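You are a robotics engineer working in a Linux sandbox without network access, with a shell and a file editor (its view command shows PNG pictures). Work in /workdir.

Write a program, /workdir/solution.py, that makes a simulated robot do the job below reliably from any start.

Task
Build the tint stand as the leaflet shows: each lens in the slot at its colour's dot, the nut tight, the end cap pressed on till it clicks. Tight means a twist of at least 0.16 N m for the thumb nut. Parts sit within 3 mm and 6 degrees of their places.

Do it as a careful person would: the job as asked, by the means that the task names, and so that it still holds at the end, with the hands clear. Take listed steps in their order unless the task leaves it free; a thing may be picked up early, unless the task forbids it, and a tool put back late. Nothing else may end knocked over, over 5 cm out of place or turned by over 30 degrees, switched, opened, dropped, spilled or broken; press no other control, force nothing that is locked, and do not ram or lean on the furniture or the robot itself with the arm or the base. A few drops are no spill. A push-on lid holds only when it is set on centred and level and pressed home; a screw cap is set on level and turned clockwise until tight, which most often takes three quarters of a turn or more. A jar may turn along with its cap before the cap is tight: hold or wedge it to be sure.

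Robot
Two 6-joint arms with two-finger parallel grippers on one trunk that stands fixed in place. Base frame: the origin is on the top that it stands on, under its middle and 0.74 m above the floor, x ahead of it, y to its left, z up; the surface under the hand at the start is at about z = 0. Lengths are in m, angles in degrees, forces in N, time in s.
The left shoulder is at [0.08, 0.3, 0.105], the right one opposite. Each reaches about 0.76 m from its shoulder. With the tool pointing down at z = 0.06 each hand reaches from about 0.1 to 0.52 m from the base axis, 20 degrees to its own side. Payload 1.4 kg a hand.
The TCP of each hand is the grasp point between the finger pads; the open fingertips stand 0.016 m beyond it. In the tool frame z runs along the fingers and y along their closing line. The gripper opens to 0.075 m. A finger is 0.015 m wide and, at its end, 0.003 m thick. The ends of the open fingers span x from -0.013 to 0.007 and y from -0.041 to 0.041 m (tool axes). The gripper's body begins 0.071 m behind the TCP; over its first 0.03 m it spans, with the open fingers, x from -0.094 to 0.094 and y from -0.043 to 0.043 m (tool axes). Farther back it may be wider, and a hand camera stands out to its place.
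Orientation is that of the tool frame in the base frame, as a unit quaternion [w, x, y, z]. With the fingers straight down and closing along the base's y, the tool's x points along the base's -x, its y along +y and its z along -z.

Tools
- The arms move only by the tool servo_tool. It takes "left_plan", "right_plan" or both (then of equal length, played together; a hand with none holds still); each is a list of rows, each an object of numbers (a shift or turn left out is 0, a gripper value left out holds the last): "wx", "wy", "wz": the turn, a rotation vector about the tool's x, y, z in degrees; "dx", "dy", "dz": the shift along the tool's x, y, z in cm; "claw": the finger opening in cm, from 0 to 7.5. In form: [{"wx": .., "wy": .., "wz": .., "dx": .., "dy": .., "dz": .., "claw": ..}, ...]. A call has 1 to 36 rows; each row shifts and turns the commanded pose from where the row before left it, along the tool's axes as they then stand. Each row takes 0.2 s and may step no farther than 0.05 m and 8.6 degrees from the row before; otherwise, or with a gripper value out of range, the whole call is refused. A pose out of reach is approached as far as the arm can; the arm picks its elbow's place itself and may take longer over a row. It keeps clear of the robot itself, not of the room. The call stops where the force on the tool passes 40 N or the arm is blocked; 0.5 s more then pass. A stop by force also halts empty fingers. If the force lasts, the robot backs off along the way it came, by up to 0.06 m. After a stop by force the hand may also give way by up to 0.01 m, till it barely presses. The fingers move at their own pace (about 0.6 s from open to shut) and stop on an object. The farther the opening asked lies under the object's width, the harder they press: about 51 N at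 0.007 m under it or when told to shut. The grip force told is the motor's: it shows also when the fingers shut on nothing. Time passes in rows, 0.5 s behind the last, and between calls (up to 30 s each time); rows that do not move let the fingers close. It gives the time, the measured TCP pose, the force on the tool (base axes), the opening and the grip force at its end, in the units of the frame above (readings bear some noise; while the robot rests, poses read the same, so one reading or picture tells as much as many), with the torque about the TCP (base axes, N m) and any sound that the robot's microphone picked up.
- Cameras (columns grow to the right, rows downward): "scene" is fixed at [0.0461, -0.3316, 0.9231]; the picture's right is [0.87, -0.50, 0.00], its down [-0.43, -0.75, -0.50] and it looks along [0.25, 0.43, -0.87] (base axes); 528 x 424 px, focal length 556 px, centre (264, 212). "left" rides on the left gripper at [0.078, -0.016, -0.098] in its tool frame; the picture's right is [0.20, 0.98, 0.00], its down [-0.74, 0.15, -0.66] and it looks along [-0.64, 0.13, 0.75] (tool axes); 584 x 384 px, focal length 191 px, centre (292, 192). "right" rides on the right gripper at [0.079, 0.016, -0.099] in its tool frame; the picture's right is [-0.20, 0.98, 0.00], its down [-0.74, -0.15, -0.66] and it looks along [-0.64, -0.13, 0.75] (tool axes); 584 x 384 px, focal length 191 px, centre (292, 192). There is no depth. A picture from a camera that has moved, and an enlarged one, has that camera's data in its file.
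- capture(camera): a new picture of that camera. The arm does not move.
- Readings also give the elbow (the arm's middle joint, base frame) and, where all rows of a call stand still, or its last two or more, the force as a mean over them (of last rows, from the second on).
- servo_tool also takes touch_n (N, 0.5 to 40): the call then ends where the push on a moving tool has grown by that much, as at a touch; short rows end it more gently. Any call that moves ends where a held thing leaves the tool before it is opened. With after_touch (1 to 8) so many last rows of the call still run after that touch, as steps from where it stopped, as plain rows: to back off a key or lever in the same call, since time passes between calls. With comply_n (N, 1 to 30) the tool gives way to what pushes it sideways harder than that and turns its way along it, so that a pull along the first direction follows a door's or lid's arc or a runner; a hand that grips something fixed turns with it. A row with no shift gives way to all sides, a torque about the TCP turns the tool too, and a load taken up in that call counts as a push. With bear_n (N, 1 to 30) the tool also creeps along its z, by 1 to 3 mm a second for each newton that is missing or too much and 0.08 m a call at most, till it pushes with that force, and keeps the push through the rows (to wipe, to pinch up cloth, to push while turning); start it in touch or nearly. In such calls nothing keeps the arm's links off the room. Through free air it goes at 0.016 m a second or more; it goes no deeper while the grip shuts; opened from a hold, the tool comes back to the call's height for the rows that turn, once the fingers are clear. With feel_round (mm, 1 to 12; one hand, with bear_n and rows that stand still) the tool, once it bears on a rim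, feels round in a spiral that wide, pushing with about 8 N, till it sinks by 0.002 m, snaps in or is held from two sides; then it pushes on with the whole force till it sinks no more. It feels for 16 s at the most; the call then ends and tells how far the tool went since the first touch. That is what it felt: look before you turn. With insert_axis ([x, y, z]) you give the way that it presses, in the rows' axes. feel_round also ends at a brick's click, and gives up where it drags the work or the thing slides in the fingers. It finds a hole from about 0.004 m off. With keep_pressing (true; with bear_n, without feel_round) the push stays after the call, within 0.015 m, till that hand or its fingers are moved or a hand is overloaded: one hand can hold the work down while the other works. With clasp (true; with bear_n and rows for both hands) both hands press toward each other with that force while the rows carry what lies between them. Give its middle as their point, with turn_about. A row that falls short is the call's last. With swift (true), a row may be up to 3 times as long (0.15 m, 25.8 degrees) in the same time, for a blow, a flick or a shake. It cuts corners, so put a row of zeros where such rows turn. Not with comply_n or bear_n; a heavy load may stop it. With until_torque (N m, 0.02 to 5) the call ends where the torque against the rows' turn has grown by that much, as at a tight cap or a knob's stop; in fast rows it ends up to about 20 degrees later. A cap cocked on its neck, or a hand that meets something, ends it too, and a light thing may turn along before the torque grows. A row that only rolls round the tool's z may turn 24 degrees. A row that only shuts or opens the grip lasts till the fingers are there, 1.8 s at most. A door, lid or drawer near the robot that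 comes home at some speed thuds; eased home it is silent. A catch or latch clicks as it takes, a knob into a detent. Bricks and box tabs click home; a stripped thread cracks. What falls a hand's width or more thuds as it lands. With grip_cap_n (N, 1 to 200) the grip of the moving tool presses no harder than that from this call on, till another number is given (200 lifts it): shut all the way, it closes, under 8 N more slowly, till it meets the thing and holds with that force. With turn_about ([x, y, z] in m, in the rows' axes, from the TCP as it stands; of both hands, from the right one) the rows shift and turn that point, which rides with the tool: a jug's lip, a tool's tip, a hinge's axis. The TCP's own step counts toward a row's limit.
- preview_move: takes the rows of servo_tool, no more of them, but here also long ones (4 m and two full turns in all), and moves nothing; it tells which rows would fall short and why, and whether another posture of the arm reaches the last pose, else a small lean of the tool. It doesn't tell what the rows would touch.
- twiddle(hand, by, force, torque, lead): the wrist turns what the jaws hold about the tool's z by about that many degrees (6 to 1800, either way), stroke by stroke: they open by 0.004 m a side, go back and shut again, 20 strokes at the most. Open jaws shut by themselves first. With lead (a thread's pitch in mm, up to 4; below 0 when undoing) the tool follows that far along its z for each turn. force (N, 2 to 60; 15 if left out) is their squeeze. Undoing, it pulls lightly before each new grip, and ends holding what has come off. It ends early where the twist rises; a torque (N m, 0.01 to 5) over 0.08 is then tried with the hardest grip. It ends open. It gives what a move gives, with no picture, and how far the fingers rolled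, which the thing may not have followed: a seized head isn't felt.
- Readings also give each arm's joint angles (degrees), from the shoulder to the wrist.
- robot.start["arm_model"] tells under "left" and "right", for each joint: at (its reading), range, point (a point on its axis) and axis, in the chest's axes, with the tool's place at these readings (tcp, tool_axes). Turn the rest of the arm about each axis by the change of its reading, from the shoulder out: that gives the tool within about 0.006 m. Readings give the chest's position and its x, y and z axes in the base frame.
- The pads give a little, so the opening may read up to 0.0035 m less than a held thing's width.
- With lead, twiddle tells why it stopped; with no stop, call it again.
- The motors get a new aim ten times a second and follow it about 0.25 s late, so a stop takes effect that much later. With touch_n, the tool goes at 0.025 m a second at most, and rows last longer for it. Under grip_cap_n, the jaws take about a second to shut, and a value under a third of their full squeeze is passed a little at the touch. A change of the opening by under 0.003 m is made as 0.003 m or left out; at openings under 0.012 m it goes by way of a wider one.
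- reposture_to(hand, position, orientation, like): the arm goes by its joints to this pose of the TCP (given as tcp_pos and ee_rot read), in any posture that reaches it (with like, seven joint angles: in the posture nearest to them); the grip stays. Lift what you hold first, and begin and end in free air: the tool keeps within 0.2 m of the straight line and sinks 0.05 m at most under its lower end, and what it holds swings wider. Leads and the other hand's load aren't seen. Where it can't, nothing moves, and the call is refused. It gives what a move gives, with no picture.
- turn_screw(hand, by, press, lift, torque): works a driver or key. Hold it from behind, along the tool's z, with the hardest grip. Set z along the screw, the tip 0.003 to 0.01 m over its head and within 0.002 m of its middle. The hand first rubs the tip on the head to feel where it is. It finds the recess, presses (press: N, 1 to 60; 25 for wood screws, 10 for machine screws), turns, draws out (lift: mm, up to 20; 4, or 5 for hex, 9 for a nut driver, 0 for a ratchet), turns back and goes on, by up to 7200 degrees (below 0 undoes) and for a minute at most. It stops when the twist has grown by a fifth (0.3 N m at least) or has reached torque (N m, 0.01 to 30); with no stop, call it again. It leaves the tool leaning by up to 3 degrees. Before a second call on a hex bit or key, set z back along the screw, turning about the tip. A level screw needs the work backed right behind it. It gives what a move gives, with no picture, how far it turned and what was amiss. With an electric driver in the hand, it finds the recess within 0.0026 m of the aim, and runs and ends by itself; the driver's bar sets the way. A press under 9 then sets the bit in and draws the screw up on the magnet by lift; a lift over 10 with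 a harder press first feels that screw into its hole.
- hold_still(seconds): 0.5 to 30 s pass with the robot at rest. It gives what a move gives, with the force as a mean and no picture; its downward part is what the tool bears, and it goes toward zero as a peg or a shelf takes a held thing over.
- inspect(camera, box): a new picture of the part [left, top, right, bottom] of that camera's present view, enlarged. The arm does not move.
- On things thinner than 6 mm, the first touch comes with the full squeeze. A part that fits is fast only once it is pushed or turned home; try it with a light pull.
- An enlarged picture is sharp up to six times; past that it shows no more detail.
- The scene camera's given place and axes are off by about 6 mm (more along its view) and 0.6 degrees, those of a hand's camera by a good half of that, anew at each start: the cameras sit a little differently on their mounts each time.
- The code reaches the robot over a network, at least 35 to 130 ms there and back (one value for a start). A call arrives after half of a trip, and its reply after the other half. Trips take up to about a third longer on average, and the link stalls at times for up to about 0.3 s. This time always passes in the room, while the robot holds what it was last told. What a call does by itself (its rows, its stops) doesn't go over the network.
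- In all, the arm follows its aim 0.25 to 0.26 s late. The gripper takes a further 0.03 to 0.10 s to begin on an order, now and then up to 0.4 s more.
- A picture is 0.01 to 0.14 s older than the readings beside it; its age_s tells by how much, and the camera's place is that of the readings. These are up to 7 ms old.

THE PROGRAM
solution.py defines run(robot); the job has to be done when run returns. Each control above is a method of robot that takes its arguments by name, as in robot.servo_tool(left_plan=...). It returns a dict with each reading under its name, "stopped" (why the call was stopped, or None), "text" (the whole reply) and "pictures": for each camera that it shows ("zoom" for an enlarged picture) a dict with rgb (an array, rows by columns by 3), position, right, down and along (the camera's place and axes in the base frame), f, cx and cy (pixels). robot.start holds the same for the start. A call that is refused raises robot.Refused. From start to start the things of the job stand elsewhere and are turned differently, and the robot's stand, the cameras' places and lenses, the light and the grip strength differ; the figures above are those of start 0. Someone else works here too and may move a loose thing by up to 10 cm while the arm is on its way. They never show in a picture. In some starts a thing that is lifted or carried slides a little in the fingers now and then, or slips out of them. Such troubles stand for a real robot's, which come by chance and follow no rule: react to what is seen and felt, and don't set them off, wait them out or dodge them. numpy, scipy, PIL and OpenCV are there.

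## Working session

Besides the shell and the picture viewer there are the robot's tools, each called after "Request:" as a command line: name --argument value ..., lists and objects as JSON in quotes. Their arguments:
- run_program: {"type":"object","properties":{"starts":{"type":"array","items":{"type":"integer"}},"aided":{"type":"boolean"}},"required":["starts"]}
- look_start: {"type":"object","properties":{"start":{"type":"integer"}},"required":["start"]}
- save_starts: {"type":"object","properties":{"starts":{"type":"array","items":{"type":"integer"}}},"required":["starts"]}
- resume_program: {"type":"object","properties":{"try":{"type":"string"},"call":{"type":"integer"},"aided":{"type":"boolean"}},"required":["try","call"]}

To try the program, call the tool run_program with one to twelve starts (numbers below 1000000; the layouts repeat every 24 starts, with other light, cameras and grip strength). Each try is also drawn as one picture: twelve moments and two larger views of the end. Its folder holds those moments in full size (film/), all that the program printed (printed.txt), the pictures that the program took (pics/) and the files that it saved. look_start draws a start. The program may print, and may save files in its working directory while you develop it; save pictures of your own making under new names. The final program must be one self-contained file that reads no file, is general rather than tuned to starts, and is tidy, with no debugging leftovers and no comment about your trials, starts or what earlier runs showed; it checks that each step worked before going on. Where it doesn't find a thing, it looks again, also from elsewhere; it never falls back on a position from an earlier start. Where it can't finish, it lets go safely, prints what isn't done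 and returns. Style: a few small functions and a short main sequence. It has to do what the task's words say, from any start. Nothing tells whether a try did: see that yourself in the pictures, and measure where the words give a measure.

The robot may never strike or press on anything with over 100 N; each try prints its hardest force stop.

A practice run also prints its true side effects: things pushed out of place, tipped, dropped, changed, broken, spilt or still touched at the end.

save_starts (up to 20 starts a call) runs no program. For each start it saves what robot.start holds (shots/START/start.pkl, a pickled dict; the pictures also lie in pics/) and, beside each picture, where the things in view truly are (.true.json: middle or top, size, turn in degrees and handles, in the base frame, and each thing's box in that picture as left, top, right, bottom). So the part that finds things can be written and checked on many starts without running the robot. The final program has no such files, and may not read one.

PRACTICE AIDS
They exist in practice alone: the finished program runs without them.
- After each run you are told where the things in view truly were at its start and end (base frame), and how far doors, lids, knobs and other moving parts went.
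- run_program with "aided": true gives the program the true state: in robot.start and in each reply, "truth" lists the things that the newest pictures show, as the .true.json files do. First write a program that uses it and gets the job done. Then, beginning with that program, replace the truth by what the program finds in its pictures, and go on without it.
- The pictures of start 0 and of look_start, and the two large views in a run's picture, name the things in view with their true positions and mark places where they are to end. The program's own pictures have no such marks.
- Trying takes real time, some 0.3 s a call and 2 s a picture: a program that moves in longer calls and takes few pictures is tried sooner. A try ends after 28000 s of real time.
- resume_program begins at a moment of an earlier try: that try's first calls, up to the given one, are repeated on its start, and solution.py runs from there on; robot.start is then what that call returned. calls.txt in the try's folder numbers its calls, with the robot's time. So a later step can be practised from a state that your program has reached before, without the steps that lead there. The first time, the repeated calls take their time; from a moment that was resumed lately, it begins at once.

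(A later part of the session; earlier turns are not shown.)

View /tmp/s.png

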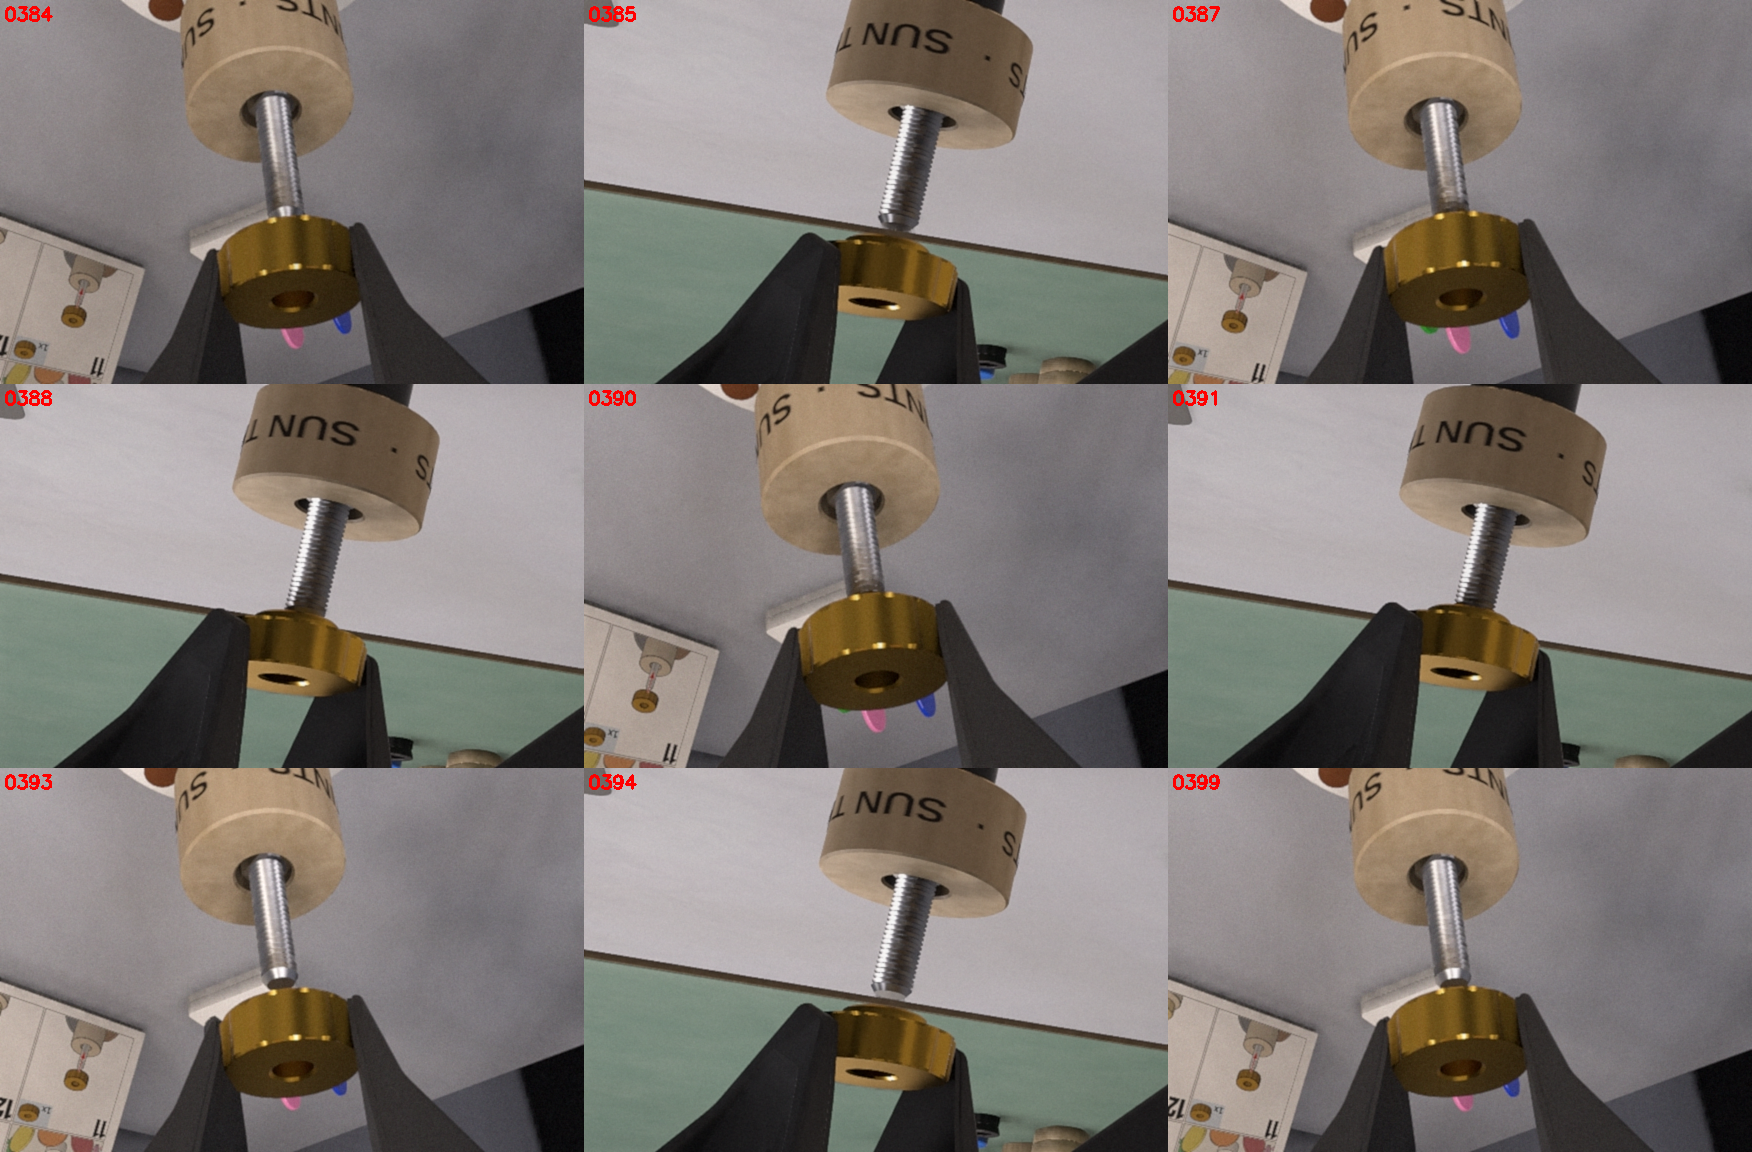

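```bash
cd /workdir && cat runs/034_start11/solution.py; cut -c1-170 runs/034_start11/log.txt | head -50; echo; cat runs/035_start11/solution.py;  cut -c1-170 runs/035_start11/log.txt | head -60
```

```text
import sys; sys.path.insert(0,'/workdir/dev')
from harness import *
def run(robot):
    robot=begin(robot,900)
    scene=restore(robot,'/workdir/runs/033_start11/ck_357.pkl')
    for a in scene.arms: tint.park(scene,a)
    nut=scene.all('nut')[0]; stand=scene.stand
    arm,turned=bring_over_stud(scene,nut,.17)
    az=facing(scene,arm)-bearing((inv(nut.pose())@arm.pose())@turn('y',180))
    note('az',az,bearing(turned))
    def at(z,yaw): return shift(z=z)@turn('z',az+yaw)
    travel(scene,arm,arm.reading(arm.tool_for(stand.pose()@at(STUD_TOP+.012,40))))
    line_up(scene,arm,at(STUD_TOP+.004,40)); checkpoint(scene,'over',(az,))
    def say(t):
        r=arm.reply; h=arm.name
        scene.zoom(scene.other(arm),apply(stand.pose(),STUD),.02); t_=truth_of(nut)
        note(t,'nut',origin(inv(stand.pose())@nut.pose())*1000,'F',r[h+'_wrist_force'],'M',r[h+'_ft_torque'],arm.width,t_ and (t_['centre'],t_['yaw'],t_['tilt'],t_['foot_top_z']),truth_of(stand) and truth_of(stand)['yaw'])
    for z in (.001,-.002,-.005,-.008):
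        short=arm.push(arm.tool_for(stand.pose()@at(STUD_TOP+z,40)),stride=.003); say('z %.3f short %s'%(z,short*1000))
        if short[2]<-.0012: break
    z+=STUD_TOP
    for k in range(6):
        short=arm.push(*[arm.tool_for(stand.pose()@at(z,y)) for y in (20,0,-20,-40)]); say('turned %s'%(short*1000))
        arm.grip(.038); say('open')
        arm.push(*[arm.tool_for(stand.pose()@at(z,y)) for y in (-20,0,20,40)])
        arm.grip(0); say('shut'); z-=.0005
    checkpoint(scene,'end')
[357 0s] park left
[358 635s] park right
[359 639s] pick right nut
[362 644s]   fit right nut 0.76 moved [-0.   0.  -0.1 -0.   0.  -0. ] 
[366 649s]   fit right nut 0.69 moved [ 0.  0. -0. -0.  0. -0.] 
[370 655s]   fit right nut 0.77 moved [ 0.3 -0.   1.1  0.1  0.1 -0. ] 
[371 662s] az 130.30350312391408 127.5
[373 666s]   fit right stand 0.82 moved [-0.1  0.1  0.  -0.  -0.  -0.1] err [ 3.7 -3.1 -0.1] dyaw 0 tilt 0 z [0.0, 0.199]
[373 666s]   fit right nut 0.61 moved [ 0.3 -0.1 -0.2 -0.   0.2 -0.1] 
[374 666s]   fit left stand 0.78 moved [ 0.1 -0.1  0.   0.   0.   0. ] err [ 3.6 -3.2 -0.1] dyaw 0 tilt 0 z [0.0, 0.199]
[374 666s]   fit left nut 0.54 moved [ 2.3  0.1 -1.6 -0.1 -0.4 -0. ] 
[379 673s]   fit right stand 0.75 moved [-0.  -0.1  0.  -0.  -0.   0. ] err [ 3.6 -3.6 -0.1] dyaw 0 tilt 0 z [0.0, 0.199]
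[379 673s]   fit right nut 0.64 moved [ 0.  0.  0.  0. -0. -0.] 
[380 673s]   fit left stand 0.71 moved [ 0.1 -0.  -0.   0.   0.   0. ] err [ 3.6 -3.7 -0.1] dyaw 0 tilt 0 z [0.0, 0.199]
[380 673s]   fit left nut 0.58 moved [ 0.1 -0.1 -0.2  0.  -0.1  0. ] 
[381 675s] CHECKPOINT 381 over real 307 cpu 3
[383 677s] z 0.001 short [0.1868 1.6109 1.6196] nut [  1.6065  -0.6126 198.3495] F [3.2, 4.0, 2.5] M [-0.06, 0.05, -0.03] 0.0262 None 13.0
[385 679s] z -0.002 short [-0.0273  1.4318 -0.1911] nut [  1.4285  -0.3089 197.1813] F [1.2, 2.7, 4.7] M [-0.08, 0.01, -0.02] 0.0262 None 13.0
[387 681s] z -0.005 short [-0.0311  1.4544 -2.6992] nut [  1.3027  -0.1873 196.7493] F [1.2, 1.1, 10.2] M [-0.02, 0.04, -0.04] 0.0262 None 13.0
[389 687s] turned [-0.4634 -0.1345 -1.4759] nut [ -0.1488   0.5524 195.5105] F [0.5, -4.2, -5.0] M [0.03, 0.0, 0.03] 0.0262 None 13.0
[391 688s] open nut [  0.1898   0.6671 195.6121] F [0.9, 0.7, 0.0] M [0.02, -0.02, 0.04] 0.0382 None 13.0
[394 696s] shut nut [ -0.5127   0.3818 194.1993] F [-0.1, 0.1, 0.3] M [0.03, -0.06, -0.02] 0.0068 None 13.0
[396 702s] turned [-1.2129 -0.3759 -0.6249] nut [ -0.2239   1.3333 194.1598] F [-0.5, -5.4, 0.2] M [0.04, 0.05, 0.23] 0.007 None 13.0
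[398 703s] open nut [  0.1088   1.4533 194.362 ] F [1.1, -1.0, -0.1] M [0.01, 0.0, 0.02] 0.038 None 13.0
[401 710s] shut nut [ -1.0086   0.8943 193.7663] F [-2.2, 0.4, 0.0] M [-0.06, -0.03, -0.08] 0.0068 None 13.0
[403 716s] turned [-2.432  -0.7591 -0.4351] nut [ -0.1781   2.6857 193.4983] F [-1.2, -3.9, -0.2] M [0.02, 0.02, 0.25] 0.007 None 13.0
[405 718s] open nut [ -1.3504   2.647  193.1827] F [-1.0, -4.9, -3.5] M [0.03, -0.03, 0.05] 0.038 None 13.0
[408 725s] shut nut [ -1.2032   0.8742 192.9343] F [-2.9, -1.8, -0.6] M [0.06, -0.1, -0.05] 0.0068 None 13.0
[410 731s] turned [-2.0161 -0.6575 -0.4241] nut [ -0.3046   2.184  192.9625] F [0.9, -1.9, 0.7] M [0.04, 0.0, 0.24] 0.007 None 13.0
[412 732s] open nut [ -0.9089   3.294  193.3694] F [-1.5, -4.0, -3.6] M [0.06, -0.04, 0.08] 0.038 None 13.0
[415 739s] shut nut [ -0.9675   0.7984 193.5505] F [-0.1, 1.9, 1.8] M [-0.07, 0.05, -0.05] 0.0068 None 13.0
[417 745s] turned [-3.3424 -1.341  -1.3296] nut [ -0.5378   3.7018 193.3951] F [1.1, -5.0, 0.2] M [0.04, 0.03, 0.21] 0.007 None 13.0
[419 747s] open nut [ -0.3004   3.8387 193.5951] F [0.7, 0.2, 1.2] M [0.03, -0.01, 0.01] 0.038 None 13.0
[422 754s] shut nut [ -0.9187   0.8762 191.6433] F [-0.8, -0.9, 0.5] M [-0.02, -0.09, -0.03] 0.0254 None 13.0
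[424 760s] turned [-1.0358 -0.3918  0.1479] nut [ -0.1297   1.1314 191.3673] F [-0.2, -5.9, 0.0] M [0.03, 0.0, 0.06] 0.0254 None 13.0
[426 762s] open nut [  0.2085   1.2459 191.5688] F [1.2, -0.1, 0.4] M [0.02, -0.02, 0.03] 0.0384 None 13.0
[429 769s] shut nut [ -1.7981   0.8825 192.7549] F [-0.1, 1.6, 3.1] M [-0.05, -0.04, -0.12] 0.0068 None 13.0
[429 769s] CHECKPOINT 429 end real 424 cpu 4

import sys; sys.path.insert(0,'/workdir/dev')
from harness import *
def run(robot):
    robot=begin(robot,1200)
    scene=restore(robot,'/workdir/runs/033_start11/ck_357.pkl')
    for a in scene.arms: tint.park(scene,a)
    nut=scene.all('nut')[0]; stand=scene.stand
    arm,turned=bring_over_stud(scene,nut,.17)
    def say(t):
        r=arm.reply; h=arm.name
        note(t,'nut',origin(inv(stand.pose())@nut.pose())*1000,'F',r[h+'_wrist_force'],'M',r[h+'_ft_torque'],arm.width,r['stopped'])
    line_up(scene,arm,shift(z=STUD_TOP+.004)@turned)
    for z in (-.002,-.005,-.008,-.011,-.014,-.017,-.02,-.023,-.026):
        short=arm.push(arm.tool_for(stand.pose()@shift(z=STUD_TOP+z)@turned),stride=.003); say('z %.3f short %s'%(z,short*1000))
        if short[2]<-.0025: break
    arm.grip(.04); arm.held=None
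    scene.belief.put(nut,stand,shift(z=.18),spread(.3,6,1,0)); look(scene,scene.other(arm),nut); look(scene,arm,nut); say('dropped')
    az=facing(scene,arm)
    def at(yaw,dz=0): return stand.pose()@shift(z=origin(inv(stand.pose())@nut.pose())[2]+dz)@grasps(nut.shape,az+yaw)
    for k in range(16):
        arm.push(*[at(y) for y in (-25,0,25,50)][2*(k==0):]); arm.rebase(); arm.reach(at(50))
        arm.grip(0); say('shut')
        stop=arm.play(arm.reading(np.array([at(y,-.001) for y in np.linspace(50,-50,26)[1:]])),until_torque=.3); say('turned'); 
        if stop: note(arm.reply['text'])
        arm.grip(.04)
        scene.belief.loosen(nut.slot,spread(.1,1.5,.3,0)); look(scene,arm,nut); say('open')
        if stop: break
    checkpoint(scene,'end')
[357 0s] park left
[358 635s] park right
[359 639s] pick right nut
[362 644s]   fit right nut 0.84 moved [-0.1 -0.  -0.1 -0.   0.  -0. ] 
[364 647s]   fit right nut 0.84 moved [ 0.  0. -0. -0.  0.  0.] 
[368 653s]   fit right nut 0.81 moved [-0.5 -0.2  0.3 -0.   0.   0. ] 
[370 659s]   fit right stand 0.88 moved [-0.1  0.1  0.  -0.  -0.   0. ] err [ 3.7 -3.1 -0.1] dyaw 0 tilt 0 z [0.0, 0.199]
[370 659s]   fit right nut 0.8 moved [-0.1 -0.1 -0.  -0.2  0.4 -0. ] 
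[371 659s]   fit left stand 0.74 moved [ 0.1 -0.   0.   0.   0.   0. ] err [ 3.6 -3.2 -0.1] dyaw 0 tilt 0 z [0.0, 0.199]
[371 659s]   fit left nut 0.67 moved [ 1.2  0.1 -1.3 -0.2 -0.3 -0. ] 
[374 664s]   fit right stand 0.85 moved [ 0. -0.  0. -0.  0.  0.] err [ 3.5 -3.6 -0.1] dyaw 0 tilt 0 z [0.0, 0.199]
[374 664s]   fit right nut 0.78 moved [-0.1 -0.   0.   0.1  0.1  0. ] 
[375 664s]   fit left stand 0.81 moved [ 0. -0.  0.  0.  0.  0.] err [ 3.5 -3.7 -0.1] dyaw 0 tilt 0 z [0.0, 0.199]
[375 664s]   fit left nut 0.72 moved [ 0.   0.2 -0.3 -0.1 -0.1 -0. ] 
[377 668s] z -0.002 short [-0.7267 -0.0517 -0.491 ] nut [  0.104    0.7573 197.503 ] F [0.5, 3.7, 2.5] M [-0.09, 0.01, 0.0] 0.0274 None
[378 670s] z -0.005 short [-1.0408 -0.3227  0.168 ] nut [ -0.0397   1.1005 193.8315] F [1.6, 3.8, 3.4] M [-0.08, 0.0, -0.02] 0.0274 None
[379 672s] z -0.008 short [-0.5474 -0.1063 -0.4678] nut [ -0.0005   0.6319 191.4879] F [2.7, 4.1, 3.0] M [-0.11, 0.02, -0.01] 0.0274 None
[380 673s] z -0.011 short [-0.447  -0.085  -0.1093] nut [ -0.0427   0.5188 188.1341] F [1.6, 4.3, 3.5] M [-0.08, 0.0, -0.01] 0.0274 None
[381 675s] z -0.014 short [-0.3716 -0.5657  0.2559] nut [ -0.4741   0.5255 184.7527] F [2.4, 3.2, 2.9] M [-0.08, 0.01, -0.02] 0.0274 None
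[382 677s] z -0.017 short [-0.6736 -0.3401 -0.1721] nut [ -0.197    0.8044 182.1912] F [2.0, 3.7, 2.2] M [-0.06, -0.01, -0.02] 0.0274 None
[383 679s] z -0.020 short [-0.379  -0.3191  0.1919] nut [ -0.2927   0.5393 178.8399] F [2.6, 4.3, 3.0] M [-0.1, 0.04, 0.01] 0.0274 None
[384 680s] z -0.023 short [-1.0889 -0.5958 -0.8235] nut [ -0.3967   1.2874 176.8561] F [3.3, 5.3, 3.4] M [-0.07, 0.09, 0.06] 0.0274 None
[385 682s] z -0.026 short [-0.2143 -0.9896 -2.8291] nut [ -1.097    0.6179 175.8979] F [0.9, 1.1, 8.4] M [-0.22, 0.06, 0.0] 0.0272 None
[387 684s]   fit left nut 0.78 moved [ 0.  -0.  -4.7  0.2  0.1  0.1] 
[388 684s]   fit right nut 0.81 moved [-0.2  0.1  0.2 -0.2 -0.1  0.2] 
[388 684s] dropped nut [ -0.1317   0.0048 175.4818] F [-0.5, -0.5, -0.2] M [-0.03, 0.01, 0.0] 0.0402 None
[391 691s] shut nut [ -0.1317   0.0048 175.4818] F [-3.9, -2.7, 0.0] M [0.03, -0.12, -0.03] 0.026 None
[392 698s] turned nut [ -0.1317   0.0048 175.4818] F [1.2, -3.5, -1.7] M [-0.07, 0.16, 0.09] 0.0262 None
[394 700s]   fit right nut 0.78 moved [-0.   0.1  2.1 -0.2  0.1  0. ] 
[394 700s] open nut [ -0.1403   0.0065 177.525 ] F [0.7, -0.8, -0.2] M [-0.01, 0.0, -0.01] 0.0402 None
[400 714s] shut nut [ -0.1403   0.0065 177.525 ] F [1.4, 1.3, 3.6] M [-0.01, 0.01, 0.01] 0.0272 None
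[401 720s] turned nut [ -0.1403   0.0065 177.525 ] F [1.5, 0.0, -0.3] M [-0.12, 0.13, 0.07] 0.026 None
[403 721s]   fit right nut 0.75 moved [ 0.   0.   0.3 -0.1 -0.  -0.1] 
[403 721s] open nut [ -0.1344   0.0072 177.8281] F [0.5, 0.4, 1.7] M [-0.02, 0.05, 0.04] 0.04 None
[407 732s] shut nut [ -0.1344   0.0072 177.8281] F [2.4, 4.7, 3.9] M [-0.14, 0.07, 0.05] 0.0272 None
[408 738s] turned nut [ -0.1344   0.0072 177.8281] F [0.5, -6.3, 0.0] M [0.08, 0.08, 0.08] 0.0272 None
[410 740s]   fit right nut 0.76 moved [ 0.  -0.   0.  -0.1 -0.  -0.1] 
[410 740s] open nut [ -0.1298   0.0026 177.8307] F [-0.5, -0.3, 1.2] M [-0.01, 0.03, -0.02] 0.04 None
[416 754s] shut nut [ -0.1298   0.0026 177.8307] F [2.6, 4.0, 5.1] M [-0.08, 0.01, 0.0] 0.0278 None
[417 760s] turned nut [ -0.1298   0.0026 177.8307] F [-1.4, -4.9, 0.0] M [0.09, -0.04, 0.06] 0.0278 None
[419 762s]   fit right nut 0.79 moved [ 0.1  0.  -0.4 -0.1  0.  -0.1] 
[419 762s] open nut [ -0.1032   0.0142 177.4782] F [-0.4, 0.1, -0.3] M [-0.01, 0.01, -0.03] 0.0398 None
[425 776s] shut nut [ -0.1032   0.0142 177.4782] F [-0.4, -2.1, 1.1] M [0.09, 0.0, 0.06] 0.0276 None
[426 782s] turned nut [ -0.1032   0.0142 177.4782] F [-0.7, -4.7, -1.3] M [-0.05, 0.13, 0.04] 0.0276 None
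[428 784s]   fit right nut 0.81 moved [ 0.  -0.  -0.2 -0.   0.1 -0.1] 
[428 784s] open nut [ -0.0935   0.0033 177.3026] F [0.0, 0.1, 0.0] M [-0.02, 0.03, -0.01] 0.0396 None
[434 798s] shut nut [ -0.0935   0.0033 177.3026] F [-1.3, -1.3, 0.2] M [0.04, -0.09, 0.0] 0.026 None
[435 804s] turned nut [ -0.0935   0.0033 177.3026] F [-0.4, -4.7, 0.2] M [-0.06, 0.19, 0.09] 0.026 None
[437 806s]   fit right nut 0.8 moved [-0.  -0.  -0.5 -0.   0.  -0. ] 
[437 806s] open nut [ -0.1037  -0.0004 176.8071] F [0.1, 0.7, 0.1] M [-0.01, 0.01, 0.0] 0.04 None
[441 817s] shut nut [ -0.1037  -0.0004 176.8071] F [3.3, 4.6, 5.9] M [-0.25, 0.19, 0.0] 0.0272 None
[442 823s] turned nut [ -0.1037  -0.0004 176.8071] F [-2.4, -5.6, 0.2] M [0.3, -0.06, 0.03] 0.026 None
[444 824s]   fit right nut 0.82 moved [ 0.   0.  -0.2 -0.  -0.  -0. ] 
[444 824s] open nut [ -0.0799   0.0187 176.6233] F [0.1, 0.2, 0.0] M [0.04, -0.01, -0.01] 0.04 None
[448 836s] shut nut [ -0.0799   0.0187 176.6233] F [0.4, 2.1, 2.6] M [-0.18, -0.07, -0.09] 0.0272 None
[449 842s] turned nut [ -0.0799   0.0187 176.6233] F [-1.0, -4.5, -0.1] M [-0.09, 0.03, 0.08] 0.0272 None
[451 843s]   fit right nut 0.79 moved [ 0.  -0.  -0.5 -0.  -0.  -0.1] 
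[451 843s] open nut [ -0.073    0.0136 176.136 ] F [0.0, -0.5, -0.7] M [-0.01, 0.02, 0.02] 0.0402 None
[455 854s] shut nut [ -0.073    0.0136 176.136 ] F [1.4, 1.1, -0.1] M [0.02, 0.07, -0.01] 0.0278 None
[456 861s] turned nut [ -0.073    0.0136 176.136 ] F [0.0, -2.5, 0.4] M [-0.06, 0.13, 0.06] 0.0278 None
```

```bash
cd /workdir; ls src dev; wc -l src/*; cat src/a_base.py src/b_arm.py src/c_move.py
```

```text
dev:
__pycache__
bench.py
build.py
cal1.pkl
cal1.py
cal2.py
collect.py
dims.py
dims2.py
ed.py
exp.py
exp2.py
gen1.py
harness.py
kin.py
meas.py
meas2.py
meas3.py
mot.py
poses1.pkl
refine.py
sv.py
t1.py
t2.py
tint.py
truth12.py
vis.py

src:
a_base.py
b_arm.py
c_move.py
d_see.py
e_find.py
f_plan.py
g_handle.py
h_build.py
i_lens.py
  235 src/a_base.py
  158 src/b_arm.py
  141 src/c_move.py
  215 src/d_see.py
  207 src/e_find.py
   91 src/f_plan.py
  174 src/g_handle.py
  146 src/h_build.py
   53 src/i_lens.py
 1420 total
"""Builds the tint stand as its leaflet shows.

The hand cameras find the parts by fitting their edges. One Kalman filter holds the poses of
all things together with the errors of both arms, so every picture also calibrates the arms.
"""
import cv2
import numpy as np
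from numpy.linalg import inv, norm
from scipy.optimize import linear_sum_assignment
from scipy.spatial import ConvexHull
from scipy.spatial.transform import Rotation

MM, DEG = 0.001, np.pi / 180


class Trouble(Exception):
    """A step did not work out."""


# ---------------------------------------------------------------- poses (4 x 4, also stacked)

def shift(x=0.0, y=0.0, z=0.0):
    offset = np.stack(np.broadcast_arrays(x, y, z), -1)
    pose = np.tile(np.eye(4), offset.shape[:-1] + (1, 1))
    pose[..., :3, 3] = offset
    return pose


def turn(axis, degrees):
    i, j = {"x": (1, 2), "y": (2, 0), "z": (0, 1)}[axis]
    angle = np.radians(degrees)
    pose = np.tile(np.eye(4), angle.shape + (1, 1))
    pose[..., i, i] = pose[..., j, j] = np.cos(angle)
    pose[..., j, i], pose[..., i, j] = np.sin(angle), -np.sin(angle)
    return pose


def twist(v):
    """The pose of a shift and a rotation vector."""
    v = np.array(v, float)
    pose = shift(v[..., 0], v[..., 1], v[..., 2])
    turns = Rotation.from_rotvec(v[..., 3:].reshape(-1, 3)).as_matrix()
    pose[..., :3, :3] = turns.reshape(v.shape[:-1] + (3, 3))
    return pose


def untwist(pose):
    turns = Rotation.from_matrix(pose[..., :3, :3].reshape(-1, 3, 3)).as_rotvec()
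    return np.concatenate([origin(pose), turns.reshape(pose.shape[:-2] + (3,))], -1)


def origin(pose):
    return pose[..., :3, 3]


def rotate(pose, vectors):
    return vectors @ pose[..., :3, :3].swapaxes(-1, -2)


def apply(pose, points):
    return rotate(pose, points) + origin(pose)[..., None, :]


def bearing(pose):
    return np.arctan2(pose[..., 1, 0], pose[..., 0, 0]) / DEG


def unit(v):
    return v / (norm(v, axis=-1, keepdims=True) + 1e-12)


def spread(across, up, tilt, yaw):
    """Standard deviations of a pose, from millimetres and degrees."""
    return np.array([across * MM, across * MM, up * MM, tilt * DEG, tilt * DEG, yaw * DEG])


HERE, FLIP = np.eye(4), turn("y", 180)


# ---------------------------------------------------------------- shapes

def circle(radius, x=0.0, y=0.0):
    angle = np.arange(48) * 7.5 * DEG
    return np.c_[x + radius * np.cos(angle), y + radius * np.sin(angle)]


def oblong(x0, x1, y0, y1):
    return np.array([(x0, y0), (x1, y0), (x1, y1), (x0, y1)])


def flatted(radius, flat):
    """A D section, its flat toward x."""
    angle = np.linspace(1, -1, 33) * (np.pi - np.arccos(flat / radius))
    return radius * np.c_[-np.cos(angle), np.sin(angle)]


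def level(section, z):
    return np.c_[section, np.full(len(section), z)]


def trace(corners, closed=True):
    """Edge points along a polyline, as rows of place and direction."""
    corners = np.array(corners, float)
    corners = np.r_[corners, corners[:1]] if closed else corners
    steps = np.diff(corners, axis=0)
    ends = np.r_[0, np.cumsum(norm(steps, axis=1))]
    count = int(np.clip(ends[-1] / (2 * MM), 2, 56))
    along = (np.arange(count) + 0.5) * ends[-1] / count
    i = np.searchsorted(ends, along) - 1
    return np.c_[corners[i] + unit(steps[i]) * (along - ends[i])[:, None], unit(steps[i])]


def moved(pose, edges):
    return np.concatenate([apply(pose, edges[:, :3]), rotate(pose, edges[:, 3:])], -1)


class Solid:
    """The convex hull of some corners."""

    def __init__(self, corners):
        self.corners = np.array(corners)
        self.planes = np.unique(ConvexHull(self.corners).equations.round(7), axis=0)
        self.middle = self.corners.mean(0, keepdims=True)
        self.radius = norm(self.corners - self.middle, axis=1).max()

    def heights(self, points):
        return points @ self.planes[:, :3].T + self.planes[:, 3]

    def gap(self, other, poses):
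        """A lower bound of the distance to another solid at these poses in this one's frame."""
        theirs = self.heights(apply(poses, other.corners)).min(-2).max(-1)
        mine = other.heights(apply(inv(poses), self.corners)).min(-2).max(-1)
        return np.maximum(theirs, mine)

    def hides(self, points, eye, grown):
        start, end = self.heights(points) - grown, self.heights(eye) - grown
        cross = start / (start - end + 1e-12)
        enter = np.where(start > end, cross, 0).max(1)
        leave = np.where(start > end, 1, cross).min(1)
        return (np.maximum(enter, 0) < leave) & (end.max() > 0)


class Prism(Solid):
    """A section drawn out along the z of a pose."""

    def __init__(self, section, low, high, pose=HERE):
        self.section, self.ends, self.pose = section, (low, high), pose
        coarse = section[::3] if len(section) == 48 else section
        super().__init__(apply(pose, np.r_[level(coarse, low), level(coarse, high)]))
        self.rims = [moved(pose, trace(level(section, z))) for z in self.ends]

    def sides(self, eye):
        """The two edges that bound its outline as seen from the eye."""
        eye = apply(inv(self.pose), eye)[0, :2] @ [1, 1j]
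        angle = np.angle((self.section @ [1, 1j] - eye) / -eye)
        return [moved(self.pose, trace([[*self.section[i], z] for z in self.ends], False))
                for i in (angle.argmin(), angle.argmax())]


def block(x0, x1, y0, y1, z0, z1):
    return Prism(oblong(x0, x1, y0, y1), z0, z1)


def rod(radius, low, high):
    return Prism(circle(radius), low, high)


def ring(radius, z, x=0.0):
    return trace(level(circle(radius, x), z))


class Shape:
    """Solids and the edges drawn on them; for parts also the grip's height and width, and the way back from it."""

    def __init__(self, solids, marks=(), grip=0.0, width=0.0, mass=0.0, back=0.06):
        self.solids, self.marks = solids, list(marks)
        self.grip, self.width, self.mass, self.back = grip, width, mass, shift(z=-back)
        self.corners = np.vstack([solid.corners for solid in solids])
        self.radius = norm(self.corners[:, :2], axis=1).max()
        self.height = max(points[:, 2].max() for points in [self.corners, *marks])

    def edges(self, eye):
        prisms = [solid for solid in self.solids if isinstance(solid, Prism)]
        return np.vstack(self.marks + [e for p in prisms for e in p.rims + p.sides(eye)])


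PLATE, SLOT_DEPTH, SHOULDER, STUD_TOP, LENS_MIDDLE = 0.014, 0.010, 0.168, 0.199, 0.0295
DOTS = {"large tier": ["red", "orange", "yellow", "green", "teal", "blue", "purple", "pink"],
        "small tier": ["grey", "brown", "grey", "brown"]}
SLOT_RADIUS, DOT_BEYOND = {"large tier": 0.06005, "small tier": 0.03105}, 0.00955
RACK_PLACES = [shift(x, y, 0.006) for y in (-0.024, 0.024) for x in (-0.058, 0, 0.058)]


def spokes(kind):
    return turn("z", np.linspace(0, 360, len(DOTS[kind]), endpoint=False))


def tier_shape(kind, radius, mass):
    slot = SLOT_RADIUS[kind]
    marks = np.r_[ring(0.00535, PLATE, slot + DOT_BEYOND),
                  trace(level(oblong(slot - 0.0023, slot + 0.0023, -0.0093, 0.0093), PLATE))]
    hole = trace(level(flatted(0.0063, 0.00355), 0.0299))
    return Shape([rod(radius, 0, PLATE), rod(0.0138, PLATE, 0.0299)],
                 [hole, *moved(spokes(kind), marks)], 0.019, 0.0276, mass)


def stand_shape(flat=None):
    """The shaft counts as round until its flat has been found."""
    shaft = flatted(0.006, flat) if flat else circle(0.006)
    corners = [trace([[*shaft[i], PLATE], [*shaft[i], SHOULDER]], False) for i in (0, -1) if flat]
    return Shape([rod(0.060, 0, 0.0117), Prism(shaft, PLATE, SHOULDER), rod(0.0038, SHOULDER + 2 * MM, 0.1973)],
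                 [ring(0.0583, PLATE), ring(0.003, STUD_TOP), *corners], 0.13, 0.0108, 1.3)


def leaflet_shape():
    face = [(0, 0.211, 0.003), (0, -0.211, 0.003), (0.124, -0.211, 0.268), (0.124, 0.211, 0.268)]
    return Shape([Solid(face + [(0.2, 0.211, 0), (0.2, -0.211, 0)])],
                 [trace([face[i - 1], face[i]], False)[::2] for i in range(4)])


SHAPES = {
    "stand": stand_shape(),
    "keyed stand": stand_shape(0.0032),
    "large tier": tier_shape("large tier", 0.078, 0.2),
    "small tier": tier_shape("small tier", 0.048, 0.08),
    "collar": Shape([rod(0.020, 0.0005, 0.0135)], [ring(0.0066, 0.0137)], 0.005, 0.040),
    "spacer": Shape([rod(0.011, 0.0003, 0.0277)], [ring(0.0066, 0.0278)], 0.012, 0.022),
    "drum": Shape([rod(0.019, 0.0005, 0.0255)], [ring(0.0066, 0.0257)], 0.010, 0.038),
    "nut": Shape([rod(0.01406, 0.0042, 0.0153), rod(0.0075, 0, 0.0042)], [ring(0.0049, 0.0153)], 0.0055, 0.0282),
    "cap": Shape([rod(0.0085, 0, 0.0127)], [ring(0.0055, 0.0157)], 0.0055, 0.017),
    "lens": Shape([Prism(circle(0.021), -0.002, 0.002, shift(z=LENS_MIDDLE) @ turn("x", 90)),
                   block(-0.009, 0.009, -0.002, 0.002, 0, 0.0105)], [], 0.037, 0.004, back=0.035),
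    "rack": Shape([block(-0.083, 0.083, -0.0385, 0.0385, 0, PLATE)]),
    "leaflet": leaflet_shape(),
}


# ---------------------------------------------------------------- the arms' build

SIDES = {"left": 1, "right": -1}
LOWEST, HIGHEST = np.array([-148, -88, 20, -88, -88, -118]), np.array([148, 118, 175, 88, 88, 118])
WRIST_TO_TOOL = FLIP @ shift(0.044, 0, 0.1662)
MOUNTS = {1: twist([0.0788, -0.016, -0.0995, -0.5995, -0.4883, 1.3038]),
          -1: twist([0.0788, 0.016, -0.0995, -0.5152, -0.6327, 1.6902])}
FINGER_PROFILE = [(0.0145, -0.004, 0.003), (-0.0135, -0.027, 0.008), (-0.038, -0.052, 0.018), (-0.056, -0.094, 0.024)]
LINKS = [block(-0.04, 0.04, -0.05, 0.05, 0.05, 0.3), block(-0.04, 0.28, -0.045, 0.045, -0.02, 0.1),
         block(-0.04, 0.04, -0.04, 0.04, -0.11, 0.04)]
HAND = [block(-0.096, 0.012, -0.044, 0.044, -0.085, -0.071), block(-0.093, -0.012, -0.032, 0.032, -0.2, -0.085),
        block(-0.012, 0.066, -0.025, 0.025, -0.135, -0.108)]
CAMERA_BODY = block(-0.014, 0.014, -0.014, 0.014, -0.03, 0.002)
TABLE, MAST = block(-0.1, 0.9, -0.9, 0.9, -0.05, 0), rod(0.06, 0, 0.8)
FOOT = [block(-0.04, 0.04, -0.105, 0.105, -0.105, -0.09), rod(0.055, -0.105, 0.05)]


def finger_solids(sign):
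    cuts = [level(oblong(back, 0.0065, 0, sign * thick), z) for z, back, thick in FINGER_PROFILE]
    carriage = block(-0.094, 0.008, -sign * 0.038, sign * 0.024, -0.071, -0.06)
    return [Solid(np.r_[a, b]) for a, b in zip(cuts, cuts[1:])] + [carriage]


FINGERS = {sign: finger_solids(sign) for sign in (1, -1)}


def fingers_shape(width):
    """The outline of the open fingertips as their own hand's camera sees it."""
    marks = []
    for sign in (1, -1):
        outer = [(0.0065, sign * (width / 2 + thick), z) for z, _, thick in FINGER_PROFILE[:3]]
        inner = [(back, sign * width / 2, z) for z, back, _ in FINGER_PROFILE[:2]]
        marks += [trace(outer, False), trace([(0.0065, sign * width / 2, 0.0145)] + inner, False)]
    return Shape([Solid(np.vstack(marks)[:, :3] - [0.01, 0, 0.002])], marks)


def arm_base(side):
    return shift(0.06, 0.3 * side, 0.105)


def forward(side, q):
    """The frames of upper arm, forearm, wrist and tool at these joint angles."""
    q = np.moveaxis(q, -1, 0)
    upper = arm_base(side) @ turn("z", q[0]) @ shift(0.02) @ turn("y", q[1])
    fore = upper @ shift(z=0.264) @ turn("y", q[2] - 90)
    wrist = fore @ shift(0.245, 0, 0.06) @ turn("y", q[3] - 90)
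    return upper, fore, wrist, wrist @ shift(z=-0.074) @ turn("x", q[4]) @ turn("z", q[5]) @ WRIST_TO_TOOL


def inverse(side, tool):
    wrist = inv(arm_base(side)) @ tool @ inv(WRIST_TO_TOOL)
    x, y, z = np.moveaxis(origin(wrist), -1, 0)
    pan = np.arctan2(y, x)
    m = turn("z", -pan / DEG) @ wrist
    pitch = np.arctan2(m[..., 0, 2], m[..., 2, 2])
    out, up = np.hypot(x, y) - 0.02 + 0.074 * np.sin(pitch), z + 0.074 * np.cos(pitch)
    a, b = 0.264, np.hypot(0.245, 0.06)
    bend = np.arccos(np.clip((out ** 2 + up ** 2 - a * a - b * b) / (2 * a * b), -1, 1))
    shoulder = np.arctan2(out, up) - np.arctan2(b * np.sin(bend), a + b * np.cos(bend))
    elbow = bend + np.arctan2(0.06, 0.245)
    return np.stack([pan, shoulder, elbow, pitch + np.pi - shoulder - elbow, np.arcsin(np.clip(-m[..., 1, 2], -1, 1)),
                     np.arctan2(m[..., 1, 0], m[..., 1, 1])], -1) / DEG


def leeway(q):
    """Degrees left to the nearest joint limit."""
    return np.minimum(q - LOWEST, HIGHEST - q).min(-1)


def weight_torques(side, q, load):
    """What the links and a load put on the three pitch joints, in N m."""
    upper, fore, wrist, tool = forward(side, q)
    pivots = [origin(frame) for frame in (upper, fore, wrist)]
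    masses = [(1.4, (pivots[0] + pivots[1]) / 2, 0), (1.0, (pivots[1] + pivots[2]) / 2, 1), (0.45, pivots[2], 2),
              (0.4, origin(wrist @ shift(z=-0.074)), 2), (0.7, origin(tool @ shift(-0.04, 0, -0.085)), 2), (load, origin(tool), 2)]
    torques = np.zeros(np.shape(q))
    for j, pivot in enumerate(pivots):
        moment = sum(np.cross(place - pivot, [0, 0, -9.81 * mass]) for mass, place, link in masses if link >= j)
        torques[..., j + 1] = (moment * upper[..., :3, 1]).sum(-1)
    return torques


# ---------------------------------------------------------------- what is believed

class Belief:
    """A Gaussian over the arms' errors and the things' poses."""

    def __init__(self):
        self.mean, self.cov = np.zeros(0), np.zeros((0, 0))

    def grow(self, sigma, mean=0.0):
        start = len(self.mean)
        self.mean = np.r_[self.mean, np.broadcast_to(mean, len(sigma))]
        self.cov = np.pad(self.cov, (0, len(sigma)))
        self.loosen(slice(start, None), sigma)
        return slice(start, len(self.mean))

    def saved(self):
        return self.mean.copy(), self.cov.copy()

    def loosen(self, slot, sigma, keep=1.0):
        self.mean[slot] *= keep
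        self.cov[slot] *= keep
        self.cov[:, slot] *= keep
        self.cov[slot, slot] += np.diag(np.square(sigma))

    @staticmethod
    def linearise(pose_of, x):
        """A pose that depends on the state, and the derivative of its twist."""
        pose = pose_of(x)
        return pose, untwist(inv(pose) @ pose_of(x + 1e-6 * np.eye(len(x)))).T / 1e-6

    def put(self, thing, parent, place, sigma):
        """Sets a thing at a place in its parent's frame; the place may depend on the state."""
        change = np.eye(len(self.mean))
        if callable(place):
            place, change[thing.slot] = self.linearise(place, self.mean)
        else:
            change[thing.slot] = 0
        self.cov = change @ self.cov @ change.T
        self.mean[thing.slot] = 0
        self.loosen(thing.slot, sigma)
        thing.parent, thing.place = parent, place

    def hand_over(self, thing, parent, sigma):
        """Leaves a thing where it is, but it moves with another parent from now on."""
        self.put(thing, parent, lambda x: inv(parent.pose(x)) @ thing.pose(x), sigma)


class Thing:
    """A part; place is None while it has not been found."""

    def __init__(self, belief, kind):
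        self.belief, self.kind, self.shape = belief, kind, SHAPES.get(kind)
        self.slot = belief.grow(np.zeros(6))
        self.parent = self.place = self.colour = None
        self.tint = np.zeros(3)

    def pose(self, x=None):
        x = self.belief.mean if x is None else x
        own = self.place @ twist(x[..., self.slot])
        return own if self.parent is None else self.parent.pose(x) @ own

    def known(self):
        return self.place is not None and (not isinstance(self.parent, Thing) or self.parent.known())

    def root(self):
        """The arm that carries it, or the thing on the table that it belongs to."""
        return self.parent.root() if isinstance(self.parent, Thing) else self.parent or self

    def solids(self, x=None):
        pose = self.pose(x)
        return [(solid, pose) for solid in self.shape.solids]

    def __str__(self):
        return f"{self.colour} {self.kind}" if self.colour else self.kind


# ---------------------------------------------------------------- one arm

STICTION = np.array([0.05, 0.15, 0.15, 0.45, 0.42, 0.45])
WOBBLE = spread(0.9, 0.9, 0.22, 0.22)
ROW_KEYS, ROW_UNITS = ("dx", "dy", "dz", "wx", "wy", "wz"), np.repeat([100, 1 / DEG], 3)
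STRIDE, SWING = 0.04, 7 * DEG


def eased(count):
    share = np.linspace(0, 1, int(1.5 * count) + 3)[1:, None]
    return share * share * (3 - 2 * share)


def glide(side, start, end):
    """Rows of joint angles that go evenly from one posture to another."""
    tools = forward(side, np.linspace(start, end, 11))[-1]
    steps = norm(untwist(inv(tools[:-1]) @ tools[1:]).reshape(-1, 2, 3), axis=2)
    return start + (end - start) * eased(10 * (steps / [STRIDE, SWING]).max())


def straight(start, end, stride):
    """Rows of poses that go straight from one pose to another."""
    step = untwist(inv(start) @ end)
    return start @ twist(step * eased(max(norm(step[:3]) / stride, norm(step[3:]) / SWING)))


class Arm:
    """Moves one arm by its joint readings q, and knows where those truly put it."""

    def __init__(self, robot, belief, name):
        self.robot, self.belief, self.name, self.side = robot, belief, name, SIDES[name]
        self.offsets = belief.grow([1.4, 1.4, 1.9, 1.9, 1.5, 1.5])
        self.sag = belief.grow([0, 0.03, 0.1, 0.2, 0, 0], [0, 0.03, 0.38, 0.72, 0, 0])
        self.seating = belief.grow(spread(4.5, 0.7, 0.02, 0))
        self.mount = belief.grow(spread(3.5, 3.5, 0.35, 0.35))
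        self.wobble = belief.grow(WOBBLE)
        self.held, self.q = None, None
        self.read(robot.start)
        self.restart()

    def restart(self):
        """The commanded pose is the measured one now."""
        self.sent, self.aim = forward(self.side, self.q)[-1], self.q
        self.bias, self.heading = np.zeros(6), np.zeros(6)

    def read(self, reply):
        w, x, y, z = reply[self.name + "_ee_rot"]
        tool = twist([*reply[self.name + "_tcp_pos"], *Rotation.from_quat([x, y, z, w]).as_rotvec()])
        q = inverse(self.side, tool)
        if self.q is not None:
            keep = np.exp(-norm(q - self.q) / 50)
            self.belief.loosen(self.wobble, WOBBLE * np.sqrt(1 - keep ** 2), keep)
        self.q, self.width, self.reply = q, reply[self.name + "_grip_width"], reply

    def joint_error(self, q, x):
        load = 0.35 * self.held.shape.mass if self.held else 0
        return x[..., self.offsets] + x[..., self.sag] * weight_torques(self.side, q, load)

    def frames(self, q, x=None):
        x = self.belief.mean if x is None else x
        seating = twist(x[..., self.seating])
        *links, tool = [seating @ frame for frame in forward(self.side, q + self.joint_error(q, x))]
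        return *links, tool @ twist(x[..., self.wobble])

    def pose(self, x=None):
        return self.frames(self.q, x)[-1]

    def camera(self, x=None):
        x = self.belief.mean if x is None else x
        return self.pose(x) @ MOUNTS[self.side] @ twist(x[..., self.mount])

    def calibrated(self):
        """Whether the tool's tilt is known to a degree."""
        jac = self.belief.linearise(self.pose, self.belief.mean)[1][3:]
        return np.linalg.eigvalsh(jac @ self.belief.cov @ jac.T)[1] < DEG ** 2

    def reading(self, tool):
        """The joint readings at which the tool truly has this pose."""
        x = self.belief.mean
        true = inverse(self.side, inv(twist(x[self.seating])) @ tool @ inv(twist(x[self.wobble])))
        return true - self.joint_error(true - self.joint_error(true, x), x)

    def solids(self, q, width, x=None):
        *links, tool = self.frames(q, x)
        fingers = [(solid, tool @ shift(y=sign * width / 2)) for sign in FINGERS for solid in FINGERS[sign]]
        return [*zip(LINKS, links), *fingers, *[(solid, tool) for solid in HAND], (CAMERA_BODY, tool @ MOUNTS[self.side])]

    def picture(self, box=None):
        if box is None:
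            return Picture(self, self.robot.capture(camera=self.name)["pictures"][self.name])
        return Picture(self, self.robot.inspect(camera=self.name, box=[float(v) for v in box])["pictures"]["zoom"])

    def row(self, q):
        """The servo row that brings the readings to q, making up for the joints' friction."""
        self.heading = np.clip(self.heading + (q - self.aim) / 0.1, -1, 1)
        command = forward(self.side, q + self.bias + STICTION * self.heading)[-1]
        step = untwist(inv(self.sent) @ command) * ROW_UNITS
        self.sent, self.aim = command, q
        return dict(zip(ROW_KEYS, step.tolist()))

    def play(self, path, rest=3, **options):
        """Runs through rows of joint readings; tells whether one of the options ended that early."""
        path = np.vstack([path] + [path[-1]] * rest)
        for first in range(0, len(path), 36):
            rows = [self.row(q) for q in path[first:first + 36]]
            self.read(self.robot.servo_tool(**{self.name + "_plan": rows}, **options))
            stopped = self.reply["stopped"]
            if stopped or "out of reach" in self.reply["text"]:
                note("stop", self.reply["text"])
                self.restart()
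                if not options or not stopped or "limit" in stopped:
                    raise Trouble(f"the {self.name} arm was stopped: {stopped or 'out of reach'}")
                return True
        return False

    def rebase(self):
        """Takes the lag that is left in free air for the joints' bias."""
        self.bias, self.aim = self.bias + self.aim - self.q, self.q

    def push(self, *tools, stride=0.006):
        """Goes straight through these true poses, whatever it touches; gives how far short it ends."""
        tools = [self.frames(self.aim)[-1], *tools]
        self.play(self.reading(np.vstack([straight(a, b, stride) for a, b in zip(tools, tools[1:])])))
        return origin(tools[-1]) - origin(self.pose())

    def reach(self, tool, stride=0.02, within=1 * MM):
        """Goes straight to a true pose in free air."""
        for _ in range(4):
            short = self.push(tool, stride=stride)
            self.rebase()
            if norm(short) < within:
                break

    def grip(self, width, force=200):
        self.read(self.robot.servo_tool(**{self.name + "_plan": [{"claw": 100 * width}]}, grip_cap_n=force))

    def tool_for(self, pose):
        """The tool's pose that brings the held thing to this pose."""
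        return pose @ inv(self.held.pose()) @ self.pose()
```

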